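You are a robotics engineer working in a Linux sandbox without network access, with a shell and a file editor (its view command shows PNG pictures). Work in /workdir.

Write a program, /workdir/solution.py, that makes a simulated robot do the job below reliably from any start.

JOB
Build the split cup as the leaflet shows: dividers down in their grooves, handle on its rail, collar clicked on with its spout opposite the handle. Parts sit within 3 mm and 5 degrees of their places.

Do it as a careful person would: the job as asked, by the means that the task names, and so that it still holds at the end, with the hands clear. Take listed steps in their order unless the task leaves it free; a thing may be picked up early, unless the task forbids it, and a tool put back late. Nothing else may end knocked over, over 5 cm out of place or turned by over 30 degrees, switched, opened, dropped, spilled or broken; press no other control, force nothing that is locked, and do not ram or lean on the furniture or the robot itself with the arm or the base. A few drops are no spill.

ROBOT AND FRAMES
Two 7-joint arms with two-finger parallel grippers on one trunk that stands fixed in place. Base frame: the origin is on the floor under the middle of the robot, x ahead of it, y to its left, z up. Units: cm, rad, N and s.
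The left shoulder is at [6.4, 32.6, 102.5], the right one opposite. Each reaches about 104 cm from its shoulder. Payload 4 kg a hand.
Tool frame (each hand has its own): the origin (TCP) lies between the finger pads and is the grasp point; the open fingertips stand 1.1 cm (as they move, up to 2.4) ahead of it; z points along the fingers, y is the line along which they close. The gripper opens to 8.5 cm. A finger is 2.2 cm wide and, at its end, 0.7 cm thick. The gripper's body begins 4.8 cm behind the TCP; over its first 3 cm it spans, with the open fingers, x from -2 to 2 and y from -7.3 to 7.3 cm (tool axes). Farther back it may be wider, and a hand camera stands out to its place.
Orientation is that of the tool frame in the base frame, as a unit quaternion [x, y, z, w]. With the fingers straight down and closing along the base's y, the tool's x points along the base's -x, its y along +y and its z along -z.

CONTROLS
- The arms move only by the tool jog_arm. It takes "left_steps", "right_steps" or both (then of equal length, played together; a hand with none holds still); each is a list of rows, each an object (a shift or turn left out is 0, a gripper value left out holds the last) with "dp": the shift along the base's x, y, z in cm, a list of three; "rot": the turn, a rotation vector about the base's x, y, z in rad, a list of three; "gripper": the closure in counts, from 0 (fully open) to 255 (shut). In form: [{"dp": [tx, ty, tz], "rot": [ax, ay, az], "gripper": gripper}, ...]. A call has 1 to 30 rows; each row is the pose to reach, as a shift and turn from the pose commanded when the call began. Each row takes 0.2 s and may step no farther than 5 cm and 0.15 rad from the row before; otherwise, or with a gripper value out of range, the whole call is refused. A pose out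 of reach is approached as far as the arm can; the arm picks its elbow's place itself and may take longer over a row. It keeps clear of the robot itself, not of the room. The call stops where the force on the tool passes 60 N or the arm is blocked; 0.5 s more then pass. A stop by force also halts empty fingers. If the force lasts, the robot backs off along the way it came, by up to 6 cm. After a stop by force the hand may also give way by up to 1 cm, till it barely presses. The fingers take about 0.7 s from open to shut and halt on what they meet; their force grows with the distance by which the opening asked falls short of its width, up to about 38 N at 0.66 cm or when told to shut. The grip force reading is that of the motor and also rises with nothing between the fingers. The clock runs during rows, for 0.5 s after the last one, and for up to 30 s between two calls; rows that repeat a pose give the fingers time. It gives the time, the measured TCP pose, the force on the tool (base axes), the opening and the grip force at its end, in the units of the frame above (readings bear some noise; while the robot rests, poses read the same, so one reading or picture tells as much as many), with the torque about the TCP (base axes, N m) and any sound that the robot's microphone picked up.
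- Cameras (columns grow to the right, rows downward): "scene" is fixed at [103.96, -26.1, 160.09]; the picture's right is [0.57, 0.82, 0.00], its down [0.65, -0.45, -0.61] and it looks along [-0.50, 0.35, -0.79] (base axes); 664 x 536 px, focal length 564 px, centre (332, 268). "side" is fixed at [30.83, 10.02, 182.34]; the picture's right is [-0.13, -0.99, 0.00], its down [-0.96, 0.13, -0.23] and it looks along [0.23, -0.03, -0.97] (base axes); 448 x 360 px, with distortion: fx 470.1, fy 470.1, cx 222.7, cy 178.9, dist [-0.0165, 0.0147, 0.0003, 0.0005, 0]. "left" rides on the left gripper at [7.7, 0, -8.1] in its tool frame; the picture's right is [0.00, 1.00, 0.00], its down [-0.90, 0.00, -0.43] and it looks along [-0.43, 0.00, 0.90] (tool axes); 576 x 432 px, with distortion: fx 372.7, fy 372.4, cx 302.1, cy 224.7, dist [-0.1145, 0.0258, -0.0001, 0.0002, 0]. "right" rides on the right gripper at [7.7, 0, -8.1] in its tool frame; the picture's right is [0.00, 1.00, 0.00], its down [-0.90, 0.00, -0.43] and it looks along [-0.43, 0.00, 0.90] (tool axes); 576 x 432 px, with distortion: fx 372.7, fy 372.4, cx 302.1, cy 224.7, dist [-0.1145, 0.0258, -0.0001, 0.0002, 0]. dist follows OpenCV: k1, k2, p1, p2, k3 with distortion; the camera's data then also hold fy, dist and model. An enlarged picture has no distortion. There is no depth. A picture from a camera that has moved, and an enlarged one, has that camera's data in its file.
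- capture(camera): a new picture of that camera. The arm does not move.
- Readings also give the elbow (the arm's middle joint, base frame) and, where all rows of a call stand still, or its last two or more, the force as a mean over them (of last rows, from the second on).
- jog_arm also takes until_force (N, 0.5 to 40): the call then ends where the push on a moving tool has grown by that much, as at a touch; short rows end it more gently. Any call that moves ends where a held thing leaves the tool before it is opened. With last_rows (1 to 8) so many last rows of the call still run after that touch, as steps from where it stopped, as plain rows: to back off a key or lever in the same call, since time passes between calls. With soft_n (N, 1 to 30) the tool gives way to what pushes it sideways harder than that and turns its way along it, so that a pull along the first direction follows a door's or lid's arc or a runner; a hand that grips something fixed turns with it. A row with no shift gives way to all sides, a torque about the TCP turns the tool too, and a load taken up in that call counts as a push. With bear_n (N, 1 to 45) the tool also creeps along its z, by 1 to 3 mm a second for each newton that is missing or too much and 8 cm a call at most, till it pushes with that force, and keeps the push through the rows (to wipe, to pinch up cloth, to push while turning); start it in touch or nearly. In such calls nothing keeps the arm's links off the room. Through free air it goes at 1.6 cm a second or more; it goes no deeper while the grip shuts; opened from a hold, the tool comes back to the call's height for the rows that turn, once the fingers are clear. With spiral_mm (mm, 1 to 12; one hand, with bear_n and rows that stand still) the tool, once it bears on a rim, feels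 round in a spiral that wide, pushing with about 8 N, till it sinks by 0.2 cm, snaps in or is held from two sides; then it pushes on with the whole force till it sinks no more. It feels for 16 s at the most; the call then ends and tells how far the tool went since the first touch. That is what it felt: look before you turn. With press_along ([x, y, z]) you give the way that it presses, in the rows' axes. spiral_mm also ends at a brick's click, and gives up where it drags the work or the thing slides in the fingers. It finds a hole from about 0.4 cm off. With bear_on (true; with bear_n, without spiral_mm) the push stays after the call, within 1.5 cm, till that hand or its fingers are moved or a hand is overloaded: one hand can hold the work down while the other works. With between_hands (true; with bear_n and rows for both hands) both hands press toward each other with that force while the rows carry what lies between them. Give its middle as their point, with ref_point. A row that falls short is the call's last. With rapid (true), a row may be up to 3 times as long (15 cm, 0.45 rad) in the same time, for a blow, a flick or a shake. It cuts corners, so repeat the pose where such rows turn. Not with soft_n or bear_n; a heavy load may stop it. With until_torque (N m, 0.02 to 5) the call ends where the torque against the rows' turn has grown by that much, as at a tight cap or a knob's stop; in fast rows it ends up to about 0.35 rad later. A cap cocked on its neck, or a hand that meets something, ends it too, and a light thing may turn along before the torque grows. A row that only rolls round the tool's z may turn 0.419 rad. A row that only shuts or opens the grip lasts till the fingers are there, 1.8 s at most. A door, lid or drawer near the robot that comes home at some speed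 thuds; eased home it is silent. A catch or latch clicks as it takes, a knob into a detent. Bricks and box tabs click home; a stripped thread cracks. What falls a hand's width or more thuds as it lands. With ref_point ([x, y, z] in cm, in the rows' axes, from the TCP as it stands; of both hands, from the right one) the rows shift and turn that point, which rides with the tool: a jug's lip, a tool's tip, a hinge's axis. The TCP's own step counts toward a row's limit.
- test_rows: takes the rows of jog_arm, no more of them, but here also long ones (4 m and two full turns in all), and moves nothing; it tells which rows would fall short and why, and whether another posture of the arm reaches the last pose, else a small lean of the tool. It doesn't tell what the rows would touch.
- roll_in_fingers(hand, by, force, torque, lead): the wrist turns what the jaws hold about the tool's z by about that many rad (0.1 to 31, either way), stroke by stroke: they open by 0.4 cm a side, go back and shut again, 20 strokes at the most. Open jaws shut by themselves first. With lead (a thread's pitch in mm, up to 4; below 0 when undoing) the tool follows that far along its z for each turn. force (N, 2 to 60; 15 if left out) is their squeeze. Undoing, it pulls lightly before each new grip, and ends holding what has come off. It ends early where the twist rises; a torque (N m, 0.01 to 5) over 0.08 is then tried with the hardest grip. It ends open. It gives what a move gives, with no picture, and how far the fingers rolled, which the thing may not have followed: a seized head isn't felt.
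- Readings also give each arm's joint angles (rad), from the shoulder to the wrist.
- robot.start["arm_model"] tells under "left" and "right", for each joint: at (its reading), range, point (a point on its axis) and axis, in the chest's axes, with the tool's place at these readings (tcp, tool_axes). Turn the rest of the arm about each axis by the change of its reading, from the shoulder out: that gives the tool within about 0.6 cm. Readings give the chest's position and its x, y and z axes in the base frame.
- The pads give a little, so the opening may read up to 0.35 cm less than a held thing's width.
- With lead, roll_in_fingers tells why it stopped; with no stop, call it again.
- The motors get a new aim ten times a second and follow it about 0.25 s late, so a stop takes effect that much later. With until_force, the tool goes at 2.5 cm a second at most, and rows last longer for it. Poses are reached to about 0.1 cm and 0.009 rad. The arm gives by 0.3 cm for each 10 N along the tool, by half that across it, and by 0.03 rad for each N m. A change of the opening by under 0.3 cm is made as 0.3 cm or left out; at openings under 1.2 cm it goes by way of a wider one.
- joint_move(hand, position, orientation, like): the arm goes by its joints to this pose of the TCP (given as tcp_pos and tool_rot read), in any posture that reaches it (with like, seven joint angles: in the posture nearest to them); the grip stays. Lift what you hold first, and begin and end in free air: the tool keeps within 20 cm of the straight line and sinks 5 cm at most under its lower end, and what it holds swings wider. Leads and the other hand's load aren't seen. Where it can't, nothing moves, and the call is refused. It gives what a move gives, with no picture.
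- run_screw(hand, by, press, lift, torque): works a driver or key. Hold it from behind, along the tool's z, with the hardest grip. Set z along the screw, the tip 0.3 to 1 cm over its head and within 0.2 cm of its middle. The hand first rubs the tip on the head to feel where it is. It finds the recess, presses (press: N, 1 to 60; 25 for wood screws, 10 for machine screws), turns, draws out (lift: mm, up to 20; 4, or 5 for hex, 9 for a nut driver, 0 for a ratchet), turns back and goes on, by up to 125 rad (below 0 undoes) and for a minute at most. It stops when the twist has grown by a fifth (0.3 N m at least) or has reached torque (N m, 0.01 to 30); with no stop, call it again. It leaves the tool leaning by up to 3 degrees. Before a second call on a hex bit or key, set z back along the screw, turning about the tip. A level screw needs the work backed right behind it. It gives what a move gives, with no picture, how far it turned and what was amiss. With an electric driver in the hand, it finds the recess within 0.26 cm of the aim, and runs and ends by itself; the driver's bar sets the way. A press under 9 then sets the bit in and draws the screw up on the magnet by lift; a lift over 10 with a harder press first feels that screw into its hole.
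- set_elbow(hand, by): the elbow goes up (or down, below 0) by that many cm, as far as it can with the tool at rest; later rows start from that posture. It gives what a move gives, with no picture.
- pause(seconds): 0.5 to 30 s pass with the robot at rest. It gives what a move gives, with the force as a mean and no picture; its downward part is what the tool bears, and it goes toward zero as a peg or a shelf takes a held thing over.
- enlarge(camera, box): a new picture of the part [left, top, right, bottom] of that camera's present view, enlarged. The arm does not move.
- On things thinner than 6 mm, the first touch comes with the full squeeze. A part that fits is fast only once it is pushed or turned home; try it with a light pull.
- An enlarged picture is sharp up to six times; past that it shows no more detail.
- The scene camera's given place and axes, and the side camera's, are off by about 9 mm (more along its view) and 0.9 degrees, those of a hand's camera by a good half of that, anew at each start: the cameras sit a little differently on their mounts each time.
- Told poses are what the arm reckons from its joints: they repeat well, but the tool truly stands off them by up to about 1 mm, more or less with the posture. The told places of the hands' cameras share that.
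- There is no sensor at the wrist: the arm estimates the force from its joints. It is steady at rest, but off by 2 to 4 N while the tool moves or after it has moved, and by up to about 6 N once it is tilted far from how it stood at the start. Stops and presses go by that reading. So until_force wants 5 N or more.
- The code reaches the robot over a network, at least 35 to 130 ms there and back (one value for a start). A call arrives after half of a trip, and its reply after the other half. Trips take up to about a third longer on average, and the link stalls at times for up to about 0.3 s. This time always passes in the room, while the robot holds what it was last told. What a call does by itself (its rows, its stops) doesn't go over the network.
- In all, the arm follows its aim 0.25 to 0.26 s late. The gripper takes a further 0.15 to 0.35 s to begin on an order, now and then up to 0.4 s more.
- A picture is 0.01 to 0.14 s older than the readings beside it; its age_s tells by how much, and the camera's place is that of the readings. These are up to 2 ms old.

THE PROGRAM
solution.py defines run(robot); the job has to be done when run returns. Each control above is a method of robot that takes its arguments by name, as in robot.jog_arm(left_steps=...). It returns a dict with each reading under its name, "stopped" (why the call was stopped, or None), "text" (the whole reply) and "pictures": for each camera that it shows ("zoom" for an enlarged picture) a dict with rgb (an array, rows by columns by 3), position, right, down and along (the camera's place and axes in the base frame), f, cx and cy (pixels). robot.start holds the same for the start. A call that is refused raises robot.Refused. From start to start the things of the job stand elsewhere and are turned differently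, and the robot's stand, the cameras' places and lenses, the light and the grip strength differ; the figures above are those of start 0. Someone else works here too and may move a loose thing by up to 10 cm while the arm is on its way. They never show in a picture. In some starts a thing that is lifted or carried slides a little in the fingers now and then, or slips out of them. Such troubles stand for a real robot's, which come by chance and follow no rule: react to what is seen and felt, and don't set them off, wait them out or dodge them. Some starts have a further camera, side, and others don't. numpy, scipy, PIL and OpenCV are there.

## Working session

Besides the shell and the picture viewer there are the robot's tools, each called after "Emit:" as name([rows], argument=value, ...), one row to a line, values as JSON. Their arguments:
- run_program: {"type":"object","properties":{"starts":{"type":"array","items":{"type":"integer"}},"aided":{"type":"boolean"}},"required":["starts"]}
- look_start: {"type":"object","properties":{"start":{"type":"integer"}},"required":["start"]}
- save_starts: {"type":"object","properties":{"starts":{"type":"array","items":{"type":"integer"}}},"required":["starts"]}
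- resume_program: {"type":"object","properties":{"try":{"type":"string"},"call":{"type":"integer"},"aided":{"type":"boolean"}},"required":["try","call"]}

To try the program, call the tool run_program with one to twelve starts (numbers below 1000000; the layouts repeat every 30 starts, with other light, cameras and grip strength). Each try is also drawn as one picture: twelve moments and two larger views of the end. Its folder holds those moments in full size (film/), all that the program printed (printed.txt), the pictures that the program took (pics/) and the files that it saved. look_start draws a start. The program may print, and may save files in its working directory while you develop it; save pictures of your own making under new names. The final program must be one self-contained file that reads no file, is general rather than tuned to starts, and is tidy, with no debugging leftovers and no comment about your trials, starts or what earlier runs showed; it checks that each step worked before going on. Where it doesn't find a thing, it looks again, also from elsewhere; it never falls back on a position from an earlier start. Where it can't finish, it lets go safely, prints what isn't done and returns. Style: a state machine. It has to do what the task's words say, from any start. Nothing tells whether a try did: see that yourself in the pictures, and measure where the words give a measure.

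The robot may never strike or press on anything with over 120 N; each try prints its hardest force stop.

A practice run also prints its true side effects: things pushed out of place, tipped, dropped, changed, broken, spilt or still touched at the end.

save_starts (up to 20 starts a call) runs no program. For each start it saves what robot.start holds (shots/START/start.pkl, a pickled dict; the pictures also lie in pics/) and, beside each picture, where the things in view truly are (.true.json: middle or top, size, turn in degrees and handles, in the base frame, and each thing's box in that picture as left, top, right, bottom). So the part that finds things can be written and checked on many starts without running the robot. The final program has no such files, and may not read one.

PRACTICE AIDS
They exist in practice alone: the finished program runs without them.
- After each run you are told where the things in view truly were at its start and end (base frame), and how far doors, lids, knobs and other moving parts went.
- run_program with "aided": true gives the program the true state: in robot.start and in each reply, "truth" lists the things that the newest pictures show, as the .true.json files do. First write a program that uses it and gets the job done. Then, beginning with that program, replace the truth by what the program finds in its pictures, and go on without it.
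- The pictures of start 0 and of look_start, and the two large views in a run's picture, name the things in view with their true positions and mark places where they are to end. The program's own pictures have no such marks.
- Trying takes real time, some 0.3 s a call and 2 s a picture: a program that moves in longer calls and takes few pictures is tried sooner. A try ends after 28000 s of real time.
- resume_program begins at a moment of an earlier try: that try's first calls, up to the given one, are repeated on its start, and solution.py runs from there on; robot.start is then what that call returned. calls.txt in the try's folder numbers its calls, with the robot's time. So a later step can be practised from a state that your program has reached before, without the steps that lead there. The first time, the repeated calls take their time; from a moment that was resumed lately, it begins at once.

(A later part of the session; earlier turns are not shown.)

```bash
cd /workdir && cat src/d_fit.py src/e_find.py
```

```text
# ---------------------------------------------------------------- pictures and model fitting

class View:
    """An undistorted picture with its camera's told pose and the bodies that may hide things."""

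    def __init__(self, picture, mount, blockers=()):
        axes = np.stack([picture["right"], picture["down"], picture["along"]], 1)
        self.told = pose(picture["position"], rotvec(axes))
        self.rgb = np.asarray(picture["rgb"], np.float32)
        self.f = picture["f"]
        self.centre = np.array([picture["cx"], picture["cy"]]) - 0.5
        self.mount = mount
        self.play = np.zeros(6)
        self.looseness = 1.0
        self.blockers = list(blockers)
        self.layers = {}

    @property
    def camera(self):
        return self.told @ self.mount.error @ pose(self.play[:3], self.play[3:])

    def pixels(self, local):
        return self.centre + self.f * local[..., :2] / np.maximum(local[..., 2:], 0.1)

    def project(self, points):
        return self.pixels(apply(inverse(self.camera), points))

    def ray(self, pixel):
        return unit(self.camera[:3, :3] @ np.r_[(pixel - self.centre) / self.f, 1.0])

    def inside(self, pixels, margin=3):
        size = np.array(self.rgb.shape[1::-1])
        return ((pixels > margin) & (pixels < size - 1 - margin)).all(-1)

    def layer(self, channel, blur):
        key = (tuple(channel), blur)
        if key not in self.layers:
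            self.layers[key] = cv2.GaussianBlur(self.rgb @ channel, (0, 0), blur)
        return self.layers[key]

    def unblocked(self, points, owner):
        return in_sight(self.camera[:3, 3], points, [b for b in self.blockers if b[0] is not owner])


def in_sight(eye, points, bodies):
    """Whether each point is clear of all (shape, frame) bodies as seen from the eye."""
    clear = np.ones(len(points), bool)
    for shape, frame in bodies:
        back = inverse(frame)
        clear &= ~shape.crossed(apply(back, eye), apply(back, points), 0.995)
    return clear


class Mount:
    """How a camera truly sits relative to its told pose, and how it sees white."""

    def __init__(self):
        self.error = np.eye(4)
        self.white = None


def lookup(image, pixels):
    pixels = pixels.astype(np.float32)
    return cv2.remap(image, pixels[..., 0], pixels[..., 1], cv2.INTER_LINEAR,
                     borderMode=cv2.BORDER_REPLICATE)


class Edges(NamedTuple):
    """The edges of a shape, or some groups of them, and the shape's place in a model."""

    shape: Shape
    groups: tuple = None
    place: np.ndarray = np.eye(4)


def visible_edges(edges, frame, view):
    """Edge samples in sight: their points (model frame), picture normals and whether signed.

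    A signed normal points to the darker side, or on an outline away from the thing.
    """
    shape, groups, frame = edges.shape, edges.groups, frame @ edges.place
    local = inverse(view.camera) @ frame
    eye = inverse(local)[:3, 3]
    index = np.arange(len(shape.points))
    if groups is not None:
        index = index[np.isin(shape.groups, groups)]
    points, tangents, radii = shape.points[index], shape.tangents[index], shape.radii[index]
    reach = np.linalg.norm(points - eye, axis=1)
    across = np.cross((points - eye) / reach[:, None], tangents)
    openness = np.linalg.norm(across, axis=1)
    across /= np.maximum(openness, 1e-6)[:, None]
    keep = (openness > 0.15) & view.inside(view.pixels(apply(local, points)))
    if shape.outline_only:
        plus = shape.crossed(eye, points + across * 0.015, 9)
        keep &= plus != shape.crossed(eye, points - across * 0.015, 9)
        across[plus] *= -1
        points = points + across * radii[:, None]
        keep &= ~shape.crossed(eye, points + across * 0.15, 9)
        signed = np.ones(len(points), bool)
    else:
        side = (across * shape.dark_sides[index]).sum(1)
        across[side < 0] *= -1
        signed = side != 0
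        keep &= ~(shape.crossed(eye, points + across * 0.03, 1 - 0.15 / reach)
                  & shape.crossed(eye, points - across * 0.03, 1 - 0.15 / reach))
    keep &= view.unblocked(apply(frame, points), shape)
    points, tangents, across = points[keep], tangents[keep], across[keep]
    here = view.pixels(apply(local, points))
    along = view.pixels(apply(local, points + 0.01 * tangents)) - here
    normals = along[:, ::-1] * [1, -1] / np.linalg.norm(along, axis=1, keepdims=True)
    outward = view.pixels(apply(local, points + 0.01 * across)) - here
    normals *= np.where((normals * outward).sum(1) < 0, -1, 1)[:, None]
    return apply(edges.place, points), normals, signed[keep]


def edge_profiles(shape, view, pixels, normals, signed, reach, blur):
    """Edge strength at whole-pixel steps from -reach to reach along each normal."""
    steps = np.arange(-reach - 1, reach + 2)[None, :, None]
    line = pixels[:, None] + normals[:, None] * steps
    along = (normals[:, ::-1] * [1, -1])[:, None] * max(1.5, blur)
    image = view.layer(shape.channel, blur)
    values = sum(lookup(image, line + k * along) for k in (-1, 0, 1)) / 3
    fall = (values[:, :-2] - values[:, 2:]) * blur
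    return np.where(signed[:, None], np.maximum(fall, 0), np.abs(fall))


class Matches:
    """For each edge sample seen in a view, the strongest picture edges within `span` cm."""

    def __init__(self, edges, frame, view, span):
        self.view, shape = view, edges.shape
        self.points, self.normals, signed = visible_edges(edges, frame, view)
        self.scale = view.f / np.linalg.norm(frame[:3, 3] - view.camera[:3, 3])
        if len(self.points) == 0:
            return
        reach = max(4, round(span * self.scale))
        pixels = view.project(apply(frame, self.points))
        blur = 1.0 if reach < 12 else 1.6
        strength = edge_profiles(shape, view, pixels, self.normals, signed, reach, blur)
        before, middle, after = strength[:, :-2], strength[:, 1:-1], strength[:, 2:]
        floor = 6.0 if shape.outline_only else 1.5
        peaks = np.where((middle >= before) & (middle > after) & (middle > floor), middle, 0)
        exact = np.arange(1 - reach, reach) + 0.5 * (before - after) / np.minimum(
            before - 2 * middle + after, -1e-6)
        best = np.argsort(-peaks, 1)[:, :3]
        peaks = np.take_along_axis(peaks, best, 1)
        self.targets = (pixels * self.normals).sum(1)[:, None] + np.take_along_axis(exact, best, 1)
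        self.targets[peaks == 0] = 1e6
        self.trust = peaks / (peaks[:, :1] + floor)

    def misses(self, local, width):
        """Distance in pixels from each sample to its likeliest edge, and a weight for it."""
        miss = (self.view.pixels(local) * self.normals).sum(1)[:, None] - self.targets
        weight = self.trust / (1 + (miss / width) ** 2) ** 2
        pick = weight.argmax(1)[:, None]
        return np.take_along_axis(miss, pick, 1)[:, 0], np.take_along_axis(weight, pick, 1)[:, 0]


FREE = (3.0, 3.0, 3.0, 0.5, 0.5, 0.5)
UPRIGHT = (3.0, 3.0, 3.0, 1e-4, 1e-4, 0.05)
UNTURNED = (3.0, 3.0, 3.0, 1e-4, 1e-4, 1e-4)
TILTED = (3.0, 3.0, 3.0, 0.3, 0.3, 1e-4)
TOLD_SPREAD = (0.025, 0.025, 0.025, 5e-4, 5e-4, 5e-4)
MOUNT_SPREAD = (0.5, 0.5, 1.0, 0.008, 0.008, 0.008)
DAMPING = 2000.0


def fit(model, views, guess, spread, spans, pivot=None, mount=None, register=False):
    """Pose of a model (a list of Edges) that lays it on the pictures, and the share that agrees.

    `spread` is how far the pose may differ from the guess, along and about the axes of `pivot`
    (a frame in the model). Each picture's told pose has a little play, which `register` keeps.
    With `mount`, that camera's mounting error is fitted too.
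    """
    pivot = np.eye(4) if pivot is None else pivot
    frame, agreement = guess @ pivot, 0.0
    for span in spans:
        slack = np.repeat([30 if mount and span > 0.3 else 1, 1], 3)
        told = [TOLD_SPREAD * slack * view.looseness for view in views]
        firmness = np.concatenate([spread, MOUNT_SPREAD] + told) ** -2.0
        found = [Matches(edges, frame @ inverse(pivot), view, span) for view in views for edges in model]
        for narrowing in (0.7, 0.5, 0.35, 0.25, 0.25):
            drift = inverse(guess @ pivot) @ frame
            error = mount.error if mount else np.eye(4)
            state = np.concatenate([drift[:3, 3], rotvec(drift), error[:3, 3], rotvec(error)]
                                   + [view.play for view in views])
            matrix, slope = np.diag(firmness), firmness * state
            agreeing = seen = 0
            for match in [match for match in found if len(match.points)]:
                k, points = views.index(match.view), apply(inverse(pivot), match.points)
                to_camera = inverse(match.view.camera) @ frame
                local = apply(to_camera, points)
                miss, weight = match.misses(local, max(1.2, narrowing * span * match.scale))
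                agreeing += (np.abs(miss) < max(1.3, 0.04 * match.scale)).sum()
                seen += len(miss)
                by_point = np.c_[match.normals, -(match.normals * local[:, :2]).sum(1) / local[:, 2]]
                by_point *= match.view.f / local[:, 2:]
                by_shift = by_point @ to_camera[:3, :3]
                by_camera = -np.c_[by_point, np.cross(local, by_point)]
                rows = np.zeros((len(miss), len(state)))
                rows[:, :6] = np.c_[by_shift, np.cross(points, by_shift)]
                rows[:, 6:12] = by_camera * (match.view.mount is mount)
                rows[:, 12 + 6 * k:18 + 6 * k] = by_camera
                matrix += rows.T @ (rows * weight[:, None])
                slope += rows.T @ (miss * weight)
            matrix[range(3, 6), range(3, 6)] += DAMPING
            step = -np.linalg.solve(matrix, slope)
            frame = frame @ pose(step[:3], step[3:6])
            for view, change in zip(views, step[12:].reshape(-1, 6)):
                view.play = view.play + change
            if mount:
                mount.error = mount.error @ pose(step[6:9], step[9:12])
            agreement = agreeing / max(seen, 20 * len(views))
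    for view in views:
        if register:
            view.told, view.looseness = view.camera @ inverse(view.mount.error), 0.3
        view.play = np.zeros(6)
    return frame @ inverse(pivot), agreement


def best_fit(fits):
    return max(fits, key=lambda result: result[1])


def edge_score(edges, frame, views, blur):
    """Mean edge strength under those of the edges that are in sight at this pose."""
    values = [np.zeros(10)]
    for view in views:
        points, normals, signed = visible_edges(edges, frame, view)
        if len(points):
            pixels = view.project(apply(frame, points))
            strength = edge_profiles(edges.shape, view, pixels, normals, signed, 0, blur)
            values.append(np.sqrt(strength[:, 0]))
    return np.concatenate(values).mean()


def best_turn(model, frame, views, blur=2.0):
    """The pose, turned about its own z, at which the model's edges show most strongly."""
    return max((frame @ spin(z=turn) for turn in np.arange(0, 2 * math.pi, rad(1.5))),
               key=lambda turned: sum(edge_score(edges, turned, views, blur) for edges in model))


# ---------------------------------------------------------------- finding things

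def tint_mask(view, tint):
    """The pixels of a colour, judged against the white of the table."""
    if "tints" not in view.layers:
        logs = np.log(cv2.GaussianBlur(view.rgb, (0, 0), 0.8) + 4)
        light = logs.mean(2)
        pale = (light > np.percentile(light, 55)) & (np.ptp(logs, axis=2) < 0.35) & (light < 5.5)
        if view.mount.white is None:
            view.mount.white = np.median(logs[pale], 0)
        view.layers["tints"] = logs - view.mount.white
    logs = view.layers["tints"]
    red, blue, light = logs[..., 0] - logs[..., 1], logs[..., 2] - logs[..., 1], logs.mean(2)
    if tint == "teal":
        mask = (red < -0.33) & (blue > -0.1) & (blue < 0.35)
    elif tint == "pink":
        mask = (red > 0.55) & (blue > 0.1) & (red > blue)
    elif tint == "purple":
        mask = (blue > 0.35) & (blue > red + 0.2) & (red > -0.05)
    elif tint == "grey":
        mask = (blue - red > 0.04) & (np.abs(red + 0.1) < 0.12) & (light < -0.25) & (light > -1.9)
        mask = ndimage.binary_opening(ndimage.binary_closing(mask, iterations=1), iterations=1)
    else:
        mask = (blue - red < -0.3) & (blue < -0.15)
    return mask


def open_pixels(view):
    """The pixels in which the camera's own fingers are not in the way."""
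    if "open" not in view.layers:
        mask = np.ones(view.rgb.shape[:2], np.uint8)
        shape, frame = view.blockers[0]
        for corners in shape.solids:
            local = apply(inverse(view.camera) @ frame, corners)
            if local[:, 2].min() > 0.5:
                cv2.fillConvexPoly(mask, cv2.convexHull(view.pixels(local).astype(np.int32)), 0)
        view.layers["open"] = cv2.erode(mask, np.ones((15, 15), np.uint8)).astype(np.float32)
    return view.layers["open"]


class Grid:
    """Square cells over a level area; the first index runs along x."""

    def __init__(self, low, high, cell):
        self.low, self.cell = np.array(low[:2], float), cell
        self.size = np.ceil((np.array(high[:2]) - self.low) / cell).astype(int) + 1
        self.x, self.y = self.low[:, None, None] + cell * np.indices(self.size)

    def warp(self, view, image, z):
        """What the view shows of the level plane at height z; 0 outside the picture."""
        cells = np.array([[0, self.cell, self.low[0]], [self.cell, 0, self.low[1]], [0, 0, z], [0, 0, 1]])
        lens = np.array([[view.f, 0, view.centre[0]], [0, view.f, view.centre[1]], [0, 0, 1]])
        return cv2.warpPerspective(image, lens @ (inverse(view.camera) @ cells)[:3], self.size[::-1],
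                                   flags=cv2.INTER_LINEAR | cv2.WARP_INVERSE_MAP)

    def blend(self, views, images, z, doubt):
        """The mean over the views that see each cell, less where few of them do."""
        total = sum(self.warp(v, image * open_pixels(v), z) for v, image in zip(views, images))
        return total / (sum(self.warp(v, open_pixels(v), z) for v in views) + doubt)

    def peak(self, score):
        index = np.unravel_index(score.argmax(), score.shape)
        return float(score[index]), self.x[index], self.y[index]


def find_leaflet(pairs):
    """The sloping plane of the leaflet's print as (normal toward the robot, offset), or None."""
    sift, points = cv2.SIFT_create(), []
    for pair in pairs:
        (marks_a, codes_a), (marks_b, codes_b) = [
            sift.detectAndCompute(v.rgb.mean(2).astype(np.uint8), open_pixels(v).astype(np.uint8))
            for v in pair]
        if min(len(marks_a), len(marks_b)) < 2:
            continue
        eye_a, eye_b = (view.camera[:3, 3] for view in pair)
        for best, second in cv2.BFMatcher().knnMatch(codes_a, codes_b, k=2):
            rays = np.c_[pair[0].ray(marks_a[best.queryIdx].pt), -pair[1].ray(marks_b[best.trainIdx].pt)]
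            depth = np.linalg.lstsq(rays, eye_b - eye_a, rcond=None)[0]
            meets = np.linalg.norm(rays @ depth - (eye_b - eye_a)) < 0.5 and 15 < depth[0] < 100
            if best.distance < 0.8 * second.distance and meets:
                points.append(eye_a + rays[:, 0] * depth[0])
    if len(points) < 25:
        return None
    points, chance, inliers = np.array(points), np.random.default_rng(0), []
    for a, b, c in points[chance.integers(len(points), size=(3000, 3))]:
        normal = unit(np.cross(b - a, c - a))
        if abs(normal[0]) > 0.6:
            inliers = max(inliers, points[np.abs((points - a) @ normal) < 0.7], key=len)
    if len(inliers) < 25:
        return None
    middle = inliers.mean(0)
    normal = np.linalg.svd(inliers - middle, full_matrices=False)[2][2]
    normal *= -np.sign(normal[0])
    return normal, -normal @ middle


def find_rim(views, grid, heights):
    """Score and middle of the likeliest sharp ring of the cup's size that is darker inside."""
    reach = round((CUP_INNER + 1.5) / grid.cell)
    offsets = np.indices((2 * reach + 1,) * 2) - reach
    radii = np.maximum(np.hypot(*offsets), 1)
    sharp, soft = (np.exp(-0.5 * ((radii * grid.cell - CUP_INNER) / w) ** 2) for w in (0.15, 0.6))
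    kernels = (offsets / radii * (sharp / sharp.sum() - 0.8 * soft / soft.sum())).astype(np.float32)
    greys = [np.log(cv2.GaussianBlur(view.rgb.mean(2), (0, 0), 0.7) + 4) for view in views]
    found = []
    for z in heights:
        total = seen = 0
        for view, grey in zip(views, greys):
            valid = ndimage.minimum_filter(grid.warp(view, open_pixels(view), z), 3)
            slope = np.array(np.gradient(grid.warp(view, grey, z)))
            slope *= valid / (np.hypot(*slope) + 0.05)
            score = sum(cv2.filter2D(s, -1, kernel) for s, kernel in zip(slope, kernels))
            total, seen = total + ndimage.maximum_filter(score, 5), seen + valid
        value, x, y = grid.peak(cv2.blur(total, (3, 3)) / (cv2.blur(seen, (reach, reach)) + 1))
        found.append((value, np.array([x, y, z])))
    return max(found, key=lambda entry: entry[0])


def centre_on_rim(view, cup):
    """Gives the view the play that lays the rim which it shows on the rim of the cup's pose."""
    rim = apply(cup, UP * CUP_HEIGHT)
    _, seen = find_rim([view], Grid(rim - 8, rim + 8, 0.15), rim[2] + np.arange(-2, 2.1, 0.5))
    view.play[:3] = (rim - seen) @ view.camera[:3, :3]


def find_table_edge(views, grid, z):
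    """The x of the long line where the picture turns lighter toward the things."""
    slopes = []
    for view in views:
        valid = ndimage.minimum_filter(grid.warp(view, open_pixels(view), z), 5) > 0.99
        slope = np.gradient(grid.warp(view, np.log(view.rgb[..., 2] + 4), z), axis=0)
        slopes.append(np.percentile(np.where(valid, slope, 0), 40, axis=1))
    strength = np.sum(np.maximum(slopes, 0), 0)
    return grid.x[np.flatnonzero(strength > 0.35 * strength.max())[-1], 0]


def fill_boards(wood):
    """The mask with each large patch filled to the rectangle round it and the rest left out."""
    filled = np.zeros(wood.shape, np.uint8)
    patches, count = ndimage.label(ndimage.binary_opening(wood, iterations=2))
    for label in range(1, count + 1):
        cells = np.argwhere(patches == label)[:, ::-1].astype(np.int32)
        if len(cells) > 150:
            cv2.fillConvexPoly(filled, cv2.boxPoints(cv2.minAreaRect(cells)).round().astype(np.int32), 1)
    return filled > 0


def search(shape, tint, rests, views, grid, allowed=True):
    """Resting poses, best first with their scores, at which the shape's edges meet colour borders.

    `rests` are the ways of lying about the grid's origin; each is tried at every turn and cell.
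    """
    middle = np.r_[grid.x.mean(), grid.y.mean(), rests[0][2, 3]]
    nearness = []
    for view in views:
        mask = tint_mask(view, tint)
        border = mask & ~ndimage.binary_erosion(mask, border_value=1)
        width = 1.3 * grid.cell * view.f / np.linalg.norm(middle - view.camera[:3, 3])
        distance = cv2.distanceTransform((~border).astype(np.uint8), cv2.DIST_L2, 3)
        nearness.append(1 / (1 + (np.minimum(distance, 500) / width) ** 2))
    points = shape.points[::max(1, len(shape.points) // 80)]
    pad, levels, found = math.ceil(np.linalg.norm(points, axis=1).max() / grid.cell) + 1, {}, []
    wide = Grid(grid.low - pad * grid.cell, grid.low + (grid.size + pad) * grid.cell, grid.cell)
    for rest, turn in itertools.product(rests, np.arange(0, 2 * math.pi, rad(10))):
        frame, score = spin(z=turn) @ rest, np.zeros(grid.size, np.float32)
        for x, y, z in np.round(apply(frame, points) / grid.cell).astype(int) + (pad, pad, 0):
            if z not in levels:
                levels[z] = wide.blend(views, nearness, z * grid.cell, doubt=0.5)
            score += levels[z][x:x + grid.size[0], y:y + grid.size[1]]
        value, x, y = grid.peak(score * allowed / len(points))
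        found.append((value, shift(x, y) @ frame))
    return sorted(found, key=lambda entry: -entry[0])
```

```bash
cd /workdir && cat src/f_arm.py src/g_things.py
```

```text
# ---------------------------------------------------------------- the arms

UPPER_ARM, FOREARM, WRIST_TO_TCP = 42.08, 31.44, 30.95
REACH, LEAST_BEND, MOST_BEND, MOST_ROLL = 72.8, 0.28, 1.95, 2.85
OPEN, SHUT = 8.52, 0.0


class Setback(Exception):
    """A step did not work out; the state machine looks again and tries anew."""


class NoWay(Setback):
    """No clear route leads to where an arm should go."""


class Link:
    """The robot and its latest readings."""

    def __init__(self, robot):
        self.robot = robot
        self.readings = robot.start
        self.snapped = False

    def call(self, control, **arguments):
        try:
            reply = getattr(self.robot, control)(**arguments)
        except self.robot.Refused as refusal:
            raise Setback(f"{control} was refused: {refusal}") from refusal
        if "t" in reply:
            self.readings = reply
        self.snapped |= any(line.startswith("heard") and ("snap" in line or "click" in line)
                            for line in reply["text"].splitlines())
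        return reply


class Arm:
    def __init__(self, link, name):
        self.link, self.name = link, name
        start = link.robot.start
        self.side = 1 if name == "left" else -1
        self.shoulder = np.add(start["chest position"], start["arm_model"][name]["point"][1])
        self.mount = Mount()
        self.lens = start["pictures"][name]
        self.tool_to_camera = inverse(self.frame) @ View(self.lens, self.mount).told
        self.aim = self.frame  # the pose last commanded
        self.load = self.in_hand = self.hold_gap = None

    def reading(self, key):
        return np.array(self.link.readings[f"{self.name}_{key}"], float)

    @property
    def frame(self):
        return pose(self.reading("tcp_pos"), Rotation.from_quat(self.reading("tool_rot")).as_rotvec())

    @property
    def gap(self):
        return float(self.reading("finger_gap"))

    def bearing(self, point):
        return heading_of(point - self.shoulder)

    def limbs(self, frame):
        """Elbow, at its highest, and wrist at a tool pose."""
        wrist = apply(frame, (0, 0, -WRIST_TO_TCP))
        stretch, line = np.linalg.norm(wrist - self.shoulder), unit(wrist - self.shoulder)
        along = min((UPPER_ARM ** 2 - FOREARM ** 2 + stretch ** 2) / (2 * stretch), UPPER_ARM - 0.01)
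        across = unit(UP - line * line[2]) * math.sqrt(UPPER_ARM ** 2 - along ** 2)
        return self.shoulder + line * along + across, wrist

    def hand_at(self, frames, gap=None):
        """Spheres that cover the hand, and points on its load, at all these tool poses."""
        spheres = hand_spheres(self.gap if gap is None else gap)
        if self.load:
            outline = apply(self.in_hand, self.load.outline)
            spheres = np.vstack([spheres, np.c_[outline, np.zeros(len(outline))]])
        return np.concatenate([np.c_[apply(frame, spheres[:, :3]), spheres[:, 3]] for frame in frames])

    def limb_spheres(self, elbow, wrist):
        points = np.vstack([np.linspace(self.shoulder, elbow, 7), np.linspace(elbow, wrist, 7)])
        return np.c_[points, np.full(len(points), 6.0)]

    def posture(self, frame):
        """Wrist's distance from the shoulder, its bend and its roll (0 in mid-range) at a pose."""
        elbow, wrist = self.limbs(frame)
        forearm = unit(wrist - elbow) @ frame[:3, :3]
        return np.linalg.norm(wrist - self.shoulder), math.acos(forearm[2]), -heading_of(forearm)

    def strain(self, frame):
        """0 for an easy pose, rising to 1 at the arm's limits and beyond 1 past them."""
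        stretch, bend, roll = self.posture(frame)
        return max(0.0, 1 + (stretch - REACH) / 4, 1 + (28 - stretch) / 4,
                   1 + (LEAST_BEND - bend) / 0.25, 1 + (bend - MOST_BEND) / 0.25,
                   1 + (abs(roll) - MOST_ROLL) / 0.4)

    def within_reach(self, frame):
        """The pose, drawn level toward the shoulder as far as the arm needs."""
        while self.posture(frame)[0] > REACH - 0.3:
            frame = pose(-0.5 * toward(self.bearing(apply(frame, (0, 0, -WRIST_TO_TCP))))) @ frame
        return frame

    def legs(self, waypoints, pace=4.0):
        """The poses of each leg of a route, the hand twisting the way round that the wrist allows."""
        legs, start, roll = [], self.aim, self.side * self.reading("joint angles")[6]
        roll += wrap(self.posture(start)[2] - roll)
        for target in waypoints:
            ways = []
            for turns in (0, 1, -1):
                poses = straight(start, target, pace, turns)
                rolls = np.unwrap([self.posture(frame)[2] for frame in [start] + poses])
                ways.append((poses, roll + rolls[-1] - rolls[0]))
            poses, roll = min(ways, key=lambda way: max(abs(way[1]), math.pi))
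            legs.append(poses)
            start = target
        return legs

    def rows(self, poses):
        rows, last = [], np.zeros(3)
        for frame in poses:
            turn = rotvec(frame @ inverse(self.aim))
            last = min((turn + 2 * math.pi * k * unit(turn) for k in (0, -1, 1)),
                       key=lambda same: np.linalg.norm(same - last))
            rows.append({"dp": (frame[:3, 3] - self.aim[:3, 3]).tolist(), "rot": last.tolist()})
        return {f"{self.name}_steps": rows}

    def can_follow(self, legs):
        """Whether all poses are in reach without the wrist passing through its straight posture."""
        bends = [self.posture(frame)[1] for frame in sum(legs, [self.aim])]
        if min(bends) < min(LEAST_BEND, bends[0], bends[-1]) - 0.05:
            return False
        poses = [frame for leg in legs for frame in leg[::-5][::-1]]
        return "every row is in reach" in self.link.call("test_rows", **self.rows(poses[-30:]))["text"]

    def follow(self, poses, **options):
        """Runs the poses as rows. Returns whether the arm was stopped on the way."""
        for first in range(0, len(poses), 20):
            chunk = poses[first:first + 20]
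            reply = self.link.call("jog_arm", **self.rows(chunk), **options)
            distance, angle = apart(self.frame, chunk[-1])
            cut_short = reply["stopped"] or "out of reach" in reply["text"]
            adrift = not options and (distance > 0.17 or angle > 0.014)
            self.aim = self.frame if cut_short or adrift else chunk[-1]
            self.check_load()
            if cut_short:
                return bool(reply["stopped"])
        return False

    def check_load(self):
        if self.load:
            self.load.frame = self.frame @ self.in_hand
            if self.gap < self.hold_gap / 3:
                lost, self.load = self.load, None
                raise Setback(f"the {lost.name} has slipped out of the fingers")

    def go(self, poses):
        """Runs the poses through free air and makes sure that the tool is at the last one."""
        target = poses[-1]
        stopped = self.follow(poses)
        if not stopped and self.aim is not target and apart(self.frame, target)[0] < 1.5:
            stopped = self.follow(straight(self.aim, target, 1.0))
        distance, angle = apart(self.frame, target)
        if stopped or distance > 0.5 or angle > 0.04:
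            raise Setback(f"the {self.name} arm did not get to {target[:3, 3].round()}")

    def move(self, target, pace=4.0):
        self.go(straight(self.aim, target, pace))

    def feel(self, target, force, pace=0.5):
        """Moves until the push has grown by `force`. Returns whether it met something."""
        return self.follow(straight(self.aim, target, pace), until_force=force)

    def raise_elbow(self):
        sag = self.limbs(self.frame)[0][2] - self.reading("elbow")[2]
        if sag > 3:
            self.link.call("set_elbow", hand=self.name, by=float(sag))

    def unfold(self):
        position, orientation = [40, 24 * self.side, 110], [0, 1, 0, 0]
        self.link.call("joint_move", hand=self.name, position=position, orientation=orientation,
                       like=[0.2 * self.side, 0.3, -0.2, 1.4, 0.1, 1.45, 2.6])
        self.aim = tool_down(position, 0)

    def grip(self, gap):
        counts = round(np.interp(gap, (0, 0.56, 1.85, 5.24, OPEN), (255, 240, 200, 100, 0)))
        self.link.call("jog_arm", **{f"{self.name}_steps": [{"gripper": counts}] * 3})

    def box_round(self, points):
        """The part of the camera's view, in its pixels, that holds these points."""
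        local = apply(inverse(self.frame @ self.tool_to_camera @ self.mount.error), points)
        flat = np.clip(local[:, :2] / np.maximum(local[:, 2:], 1.0), -1, 1)
        squared = (flat ** 2).sum(1, keepdims=True)
        k1, k2 = self.lens.get("dist", (0, 0))[:2]
        pixels = self.lens["f"] * flat * (1 + k1 * squared + k2 * squared ** 2)
        pixels += (self.lens["cx"], self.lens["cy"])
        full = np.array(self.lens["rgb"].shape[1::-1], float)
        low, high = np.clip(pixels.min(0), 0, full), np.clip(pixels.max(0), 0, full)
        size = full * np.clip(((high - low) / full).max(), 1 / 6, 1)
        corner = np.clip((low + high - size) / 2, 0, full - size)
        return [int(v) for v in (*corner, *(corner + size))]

    def picture(self, points=None):
        """An enlarged picture of these points, or of the whole view."""
        height, width = self.lens["rgb"].shape[:2]
        box = [0, 0, width, height] if points is None else self.box_round(points)
        return self.link.call("enlarge", camera=self.name, box=box)["pictures"]["zoom"]


# ---------------------------------------------------------------- the things of the job

@dataclass
class Grasp:
    """A tool pose in a thing's frame; `held` is that pose once the fingers have squared it."""

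    frame: np.ndarray
    held: np.ndarray
    width: float
    opening: float
    cost: float


def grasps_at(point, closing, approach, width, opening, depth, pitches, leans=(0,), cost=0.0):
    """Grasps whose fingertips go `depth` past the point, pitched about the closing line."""
    result = []
    for flip, pitch, lean in itertools.product((1, -1), pitches, leans):
        y, z = flip * np.array(closing, float), np.array(approach, float)
        pad = pose(point, rotvec(np.c_[np.cross(y, z), y, z]))
        tool = spin(y=rad(pitch)) @ shift(z=depth - fingertip(width))
        result.append(Grasp(pad @ spin(x=rad(lean)) @ tool, pad @ tool, width, opening,
                            cost + (pitch / 20) ** 2 + (lean / 4) ** 2))
    return result


@dataclass(eq=False)
class Thing:
    name: str
    tint: str
    shape: Shape
    grasps: list
    seat: np.ndarray = None  # its place in the cup's frame; the cup's own is on the table
    entry: float = 0.0  # how far above its seat it first meets the cup
    standoff: float = 0.0  # how far it keeps off the cup's wall on the way there
    drop: float = 0.0  # how far above its seat the fingers have to let go of it
    twins: tuple = (np.eye(4),)  # the turns that leave it looking the same
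    lies: tuple = (np.eye(4),)  # the ways in which it can rest, standing first
    frame: np.ndarray = None  # where it was last seen
    seated: bool = False

    def __post_init__(self):
        corners = self.shape.corners()
        self.model = [Edges(self.shape)]
        self.middle = (corners.min(0) + corners.max(0)) / 2
        self.box = np.array(list(itertools.product(*zip(corners.min(0), corners.max(0)))))
        self.outline = self.shape.points[::max(1, len(self.shape.points) // 60)]

    @property
    def centre(self):
        return apply(self.frame, self.middle)

    def resting(self, turned, z):
        """The pose, turned like this, that is centred on the origin and rests at height z."""
        x, y, _ = apply(turned, self.middle)
        return shift(-x, -y, z - apply(turned, self.shape.corners())[:, 2].min()) @ turned

    def turn_between(self, a, b):
        return min(np.linalg.norm(rotvec(inverse(a) @ b @ twin)) for twin in self.twins)


def make_cup():
    grasps = []
    for angle in (90, 75, 105, -90, -75, -105):
        out = toward(rad(angle))
        grasps += grasps_at(out * (CUP_INNER + CUP_OUTER) / 2 + UP * (CUP_HEIGHT - 1), out, -UP, 0.4, 1.5, 1.3,
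                            (0, 12, -12, 24, -24), cost=abs(abs(angle) - 90) / 30)
    return Thing("cup", "white", cup_shape(), grasps)


def make_divider(colour, side):
    tab = UP * (DIVIDER_HEIGHT - 1.1)
    grasps = grasps_at(tab, (0, 1, 0), -UP, 2 * DIVIDER_HALF, 2.0, 1.2, (0, 10, -10, 20, -20))
    grasps += grasps_at(tab, (1, 0, 0), -UP, 2 * TAB_HALF, 4.2, 1.1, (0, 8, -8, 16, -16, 24, -24), cost=1.5)
    return Thing(f"{colour} divider", colour, divider_shape(colour), grasps,
                 seat=shift(y=side * GROOVES[colour], z=CUP_FLOOR), entry=CUP_HEIGHT - CUP_FLOOR,
                 twins=(np.eye(4), spin(z=math.pi)), lies=(np.eye(4), spin(x=math.pi / 2)))


def make_handle():
    grasps = grasps_at((2.3, 0, 3.9), (0, 1, 0), -UP, 1.6, 3.4, 1.3,
                       (0, 10, -10, 20, -20, 30, -30), (0, 5, -5, 10, -10))
    grasps += grasps_at((1.65, 0, 3.8), (1, 0, 0), -UP, 4.2, 6.0, 1.0, (0, 15, -15, 30, -30), cost=1)
    for side, slant in itertools.product((1, -1), (25, 35, 45, 55, 65)):
        approach = np.array([0, -side * math.sin(rad(slant)), -math.cos(rad(slant))])
        grasps += grasps_at((1.65, 0, 3.0) - approach * 0.9, (1, 0, 0), approach, 4.2, 5.6, 0.6, (0,),
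                            cost=2 + abs(slant - 45) / 20)
    over = shift(z=HANDLE_HEIGHT) @ spin(x=math.pi)
    return Thing("handle", "purple", handle_shape(), grasps, seat=shift(RAIL_X, 0, RAIL_FOOT),
                 entry=RAIL_TOP - RAIL_FOOT, standoff=0.3, twins=(np.eye(4), over),
                 lies=(np.eye(4), spin(x=math.pi / 2)))


def make_collar():
    grasps = []
    for angle in (180, 160, 200, 140, 220, 120, 240, 60, 300):
        out = toward(rad(angle))
        for pitch in (0, 10, -10, 20, -20):
            point = out * 4.4 + UP * (1.4 + 1.1 * math.sin(rad(abs(pitch))))
            grasps += grasps_at(point, out, -UP, 0.9, 2.2, 0.8, (pitch,), cost=abs(angle - 180) / 60)
    return Thing("collar", "grey", collar_shape(), grasps, entry=COLLAR_SKIRT, drop=0.55,
                 seat=shift(z=CUP_HEIGHT - COLLAR_SKIRT) @ spin(z=math.pi))


def collar_presses(angle):
    """Poses of the shut hand, leaning outward, with its tips on the collar's wall at this angle."""
    touch = toward(angle) * COLLAR_OUTER + UP * COLLAR_HEIGHT
    return [(tool_down(touch, angle + math.pi, rad(lean)) @ spin(x=rad(tilt))
             @ shift(y=-0.65 * np.sign(tilt), z=-fingertip(SHUT)), ((lean - 18) / 10) ** 2 + (tilt / 15) ** 2)
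            for lean in (13, 18, 25) for tilt in (0, 10, -10, 20, -20, 30, -30)]
```

```bash
cd /workdir && cat src/h_bench.py
```

```text
# ---------------------------------------------------------------- the bench: what stands where

BOARD_THICKNESS, LEAFLET_HEIGHT = 0.9, 29.0
TABLE_HEIGHTS = range(68, 85)
SEATED_SPREAD = (0.1, 0.1, 0.1, 1e-4, 1e-4, 1e-4)
SIGHT = np.array([-math.sin(rad(21)), 0.0, math.cos(rad(21))])


class Bench:
    """The table and all on it, and moves and viewpoints that keep clear of them."""

    def __init__(self, link):
        self.link = link
        self.arms = [Arm(link, "left"), Arm(link, "right")]
        self.cup, self.handle, self.collar = make_cup(), make_handle(), make_collar()
        self.dividers = [make_divider(colour, side) for colour in GROOVES for side in (1, -1)]
        self.parts = self.dividers + [self.handle, self.collar]
        self.table = max(TABLE_HEIGHTS)
        self.edge = self.leaflet = self.grid = self.wood = None

    def other(self, arm):
        return self.arms[arm is self.arms[0]]

    def bodies(self, but=()):
        things = [t for t in [self.cup] + self.parts if t.frame is not None and t not in but]
        return [(thing.shape, thing.frame) for thing in things]

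    def set_cup(self, frame):
        self.cup.frame = frame
        for part in self.parts:
            if part.seated:
                part.frame = frame @ part.seat

    def cup_model(self, *groups):
        """These groups of the cup's edges, each for itself, and the parts that sit on it."""
        return ([Edges(self.cup.shape, (group,)) for group in groups]
                + [Edges(part.shape, None, part.seat) for part in self.parts if part.seated])

    def fit_cup(self, views, guess, groups, spread, spans, **options):
        """Fits the cup, with the parts that sit on it, and keeps the result as its pose."""
        self.set_cup(guess)
        self.block(views, self.bodies())
        frame, agreement = fit(self.cup_model(*groups), views, guess, spread, spans, **options)
        self.set_cup(frame)
        self.block(views, self.bodies())
        return frame, agreement

    def shows_seated(self, views, part):
        """Whether the pictures show the part in its place on the cup."""
        seat = self.cup.frame @ part.seat
        frame, agreement = fit(part.model, views, seat, SEATED_SPREAD, (0.3, 0.15, 0.1))
        note("check", part.name, round(agreement, 2), mdesc(inverse(seat) @ frame), off(part, frame))
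        return agreement > 0.5 and apart(seat, frame)[0] < 0.25

    def floor(self, points):
        """The height of the table, or of a board on it, under each point."""
        if self.wood is None:
            return self.table + BOARD_THICKNESS
        cells = np.round((points[:, :2] - self.grid.low) / self.grid.cell).astype(int)
        cells = np.clip(cells, 0, self.grid.size - 1)
        return self.table + BOARD_THICKNESS * self.wood[cells[:, 0], cells[:, 1]]

    def room(self, points, but=()):
        """How far each point is from the leaflet, what lies behind it, and all things."""
        room = np.full(len(points), np.inf)
        if self.leaflet:
            normal, offset = self.leaflet
            room = np.maximum(points @ normal + offset, points[:, 2] - self.table - LEAFLET_HEIGHT)
        for shape, frame in self.bodies(but):
            local = apply(inverse(frame), points)
            near = np.linalg.norm(local, axis=1) < 24
            if near.any():
                room[near] = np.minimum(room[near], shape.distance(local[near]))
        return room

    def clearance(self, arm, frames, gap=None, but=()):
        """The least room between the hand and its load, at these poses, and all that stands here."""
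        spheres = arm.hand_at(frames, gap)
        points = spheres[:, :3]
        room = np.minimum(self.room(points, (arm.load, *but)), points[:, 2] - self.floor(points))
        return (room - spheres[:, 3]).min()

    def separation(self, arm, frames):
        """The least room between the arms at these poses: at either hand, and from limb to limb."""
        other = self.other(arm)
        hand = arm.hand_at(frames)
        limbs = np.concatenate([arm.limb_spheres(*arm.limbs(frame)) for frame in frames])
        their_hand = other.hand_at([other.frame])
        their_limbs = other.limb_spheres(other.reading("elbow"), other.limbs(other.frame)[1])
        return (min(room_between(hand, their_hand), room_between(hand, their_limbs),
                    room_between(limbs, their_hand)), room_between(limbs, their_limbs))

    def raised(self, arm, frame, height):
        """The pose, lifted to at least this height over the table and kept within reach."""
        return arm.within_reach(shift(z=max(0, self.table + height - frame[2, 3])) @ frame)

    def routes(self, arm, target):
        """Lists of waypoints that may lead to the target, the most direct first."""
        ends = (arm.aim, target)
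        yield [target]
        for height in (20, 26, 32):
            high = [self.raised(arm, frame, height) for frame in ends]
            yield [*high, target]
            upright = [arm.within_reach(tool_down(frame[:3, 3], heading_of(-frame[:3, 0]))) for frame in high]
            yield [high[0], *upright, high[1], target]
        for drawn in (0.8, 0.6):
            between = (arm.aim[:3, 3] + target[:3, 3]) / 2
            between = arm.shoulder + (between - arm.shoulder) * drawn
            between[2] = self.table + 30
            turns = [tool_down(between, heading_of(-frame[:3, 0])) for frame in ends]
            yield [self.raised(arm, arm.aim, 26), *turns, self.raised(arm, target, 26), target]

    def find_way(self, arm, target):
        """The legs of the first route that is clear and in reach, or None."""
        def margins(frames):
            return np.array([self.clearance(arm, frames), self.separation(arm, frames)[0]])

        if max(apart(arm.aim, target)) < 0.01:
            return []
        needed = np.minimum(margins([arm.frame]) - 0.2, np.clip(margins([target]) - 0.2, (-0.2, 0.5), (2, 3)))
        for route in self.routes(arm, target):
            if (margins(sum(arm.legs(route, pace=1.5), [])) > needed).all() and arm.can_follow(arm.legs(route)):
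                return arm.legs(route)
        return None

    def travel(self, arm, target):
        arm.raise_elbow()
        legs = self.find_way(arm, target)
        if legs is None and not arm.load and self.is_parked(self.other(arm)):
            note("untangle", arm.name, arm.reading("joint angles"))
            self.lift_clear(arm, 32)
            if self.clearance(arm, [arm.frame]) > 10:
                arm.unfold()
                legs = self.find_way(arm, target)
        if legs is None:
            raise NoWay(f"no clear way for the {arm.name} arm to {target[:3, 3].round()}")
        for leg in legs:
            arm.go(leg)

    def lift_clear(self, arm, height):
        """Takes the hand straight up out of the work, to this height over the table."""
        if arm.aim[2, 3] < self.table + height:
            arm.follow(straight(arm.aim, self.raised(arm, arm.aim, height), 1.5))

    def lift_both(self, height):
        """Moves both hands up, or down, together. Returns whether they were stopped."""
        targets = [shift(z=height) @ arm.aim for arm in self.arms]
        left, right = (arm.rows([target]) for arm, target in zip(self.arms, targets))
        stopped = self.link.call("jog_arm", **left, **right, until_force=30)["stopped"]
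        for arm, target in zip(self.arms, targets):
            arm.aim = arm.frame if stopped else target
        return bool(stopped)

    def parking(self, arm):
        """Where the arm waits, out at its side; with a load it stays over the table."""
        if arm.load:
            return tool_down((self.edge + 5, 34 * arm.side, self.table + 26), rad(60) * arm.side)
        return tool_down((36, 46 * arm.side, 108), rad(70) * arm.side)

    def is_parked(self, arm):
        return apart(arm.aim, self.parking(arm))[0] < 1

    def park(self, arm):
        if not self.is_parked(arm):
            self.lift_clear(arm, 24 if arm.load else 17)
            self.travel(arm, self.parking(arm))

    def make_way(self, arm):
        """Parks the other arm; if this one bars its way out, this one goes first."""
        other = self.other(arm)
        if not self.is_parked(other) and self.find_way(other, self.parking(other)) is None:
            with contextlib.suppress(Setback):
                self.park(arm)
        self.park(other)

    def withdraw(self):
        """Parks both arms, the one that is deeper in the work last."""
        deeper = min(self.arms, key=lambda arm: self.clearance(arm, [arm.frame]))
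        self.make_way(deeper)
        self.park(deeper)

    def viewpoints(self, arm, points, heading, pitch, distance, but):
        """Clear tool poses, the nearest to the wish first, from which the camera sees the points."""
        other, middle = self.other(arm), points.mean(0)
        bodies = self.bodies(but) + [(hand_shape(other.gap), other.frame)]
        wishes = itertools.product(range(-180, 180, 15), range(-40, 41, 10), (0, 4, 8, 14, -4))
        for turn, tip, farther in sorted(
                wishes, key=lambda w: (w[0] / 35) ** 2 + (w[1] / 18) ** 2 + (w[2] / 7) ** 2):
            frame = tool_down((0, 0, 0), heading + rad(turn), np.clip(pitch + rad(tip), -0.7, 0.9))
            eye = middle - frame[:3, :3] @ SIGHT * (distance + farther)
            frame[:3, 3] = eye - frame[:3, :3] @ arm.tool_to_camera[:3, 3]
            if (arm.strain(frame) < 0.8 and self.clearance(arm, [frame]) > 2.5
                    and min(self.separation(arm, [frame])) > 3.5 and in_sight(eye, points, bodies).mean() > 0.7):
                yield frame

    def face(self, arm, points, heading, pitch, distance, but):
        """Takes the camera to a view of the points; the things in `but` may hide some of them."""
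        for frame in itertools.islice(self.viewpoints(arm, points, heading, pitch, distance, but), 0, 25, 6):
            with contextlib.suppress(NoWay):
                return self.travel(arm, frame)
        raise Setback(f"the {arm.name} camera has no view of {points.mean(0).round()}")

    def view(self, arm, points=None):
        """A picture from where the arm is, of these points or of all in its sight."""
        hands = [(hand_shape(a.gap), a.frame) for a in (arm, self.other(arm))]
        return View(arm.picture(points), arm.mount, hands + self.bodies())

    def block(self, views, bodies):
        """Tells the views which bodies, besides the hands, may hide things."""
        for view in views:
            view.blockers = view.blockers[:2] + bodies

    def look(self, arm, thing, heading, pitch, distance, margin=1.5):
        """Takes the camera to a view of the thing and returns its picture."""
        points = apply(thing.frame, thing.outline)
        whole = [thing] + [part for part in self.parts if part.seated and thing is self.cup]
        self.face(arm, points, heading, pitch, distance, but=whole)
        return self.view(arm, surround(points, margin))

    def level_spots(self, radius, but=(), on_wood=False):
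        """Points with this much level top round them, and how far each is from other things."""
        spots = []
        for area, z in ((~self.wood, 0), (self.wood, BOARD_THICKNESS))[:1 + on_wood]:
            inner = ndimage.distance_transform_edt(np.pad(area, 1))[1:-1, 1:-1] * self.grid.cell
            keep = (inner > radius)[::2, ::2]
            spots.append(np.c_[self.grid.x[::2, ::2][keep], self.grid.y[::2, ::2][keep],
                               np.full(keep.sum(), self.table + z)])
        spots = np.vstack(spots)
        return spots, self.room(spots + UP * 2, but)


def room_between(a, b):
    """The least gap between two sets of spheres."""
    return (cdist(a[:, :3], b[:, :3]) - a[:, 3:] - b[:, 3]).min()


def surround(points, margin):
    return np.concatenate([points + margin * step for step in np.r_[np.eye(3), -np.eye(3)]])
```

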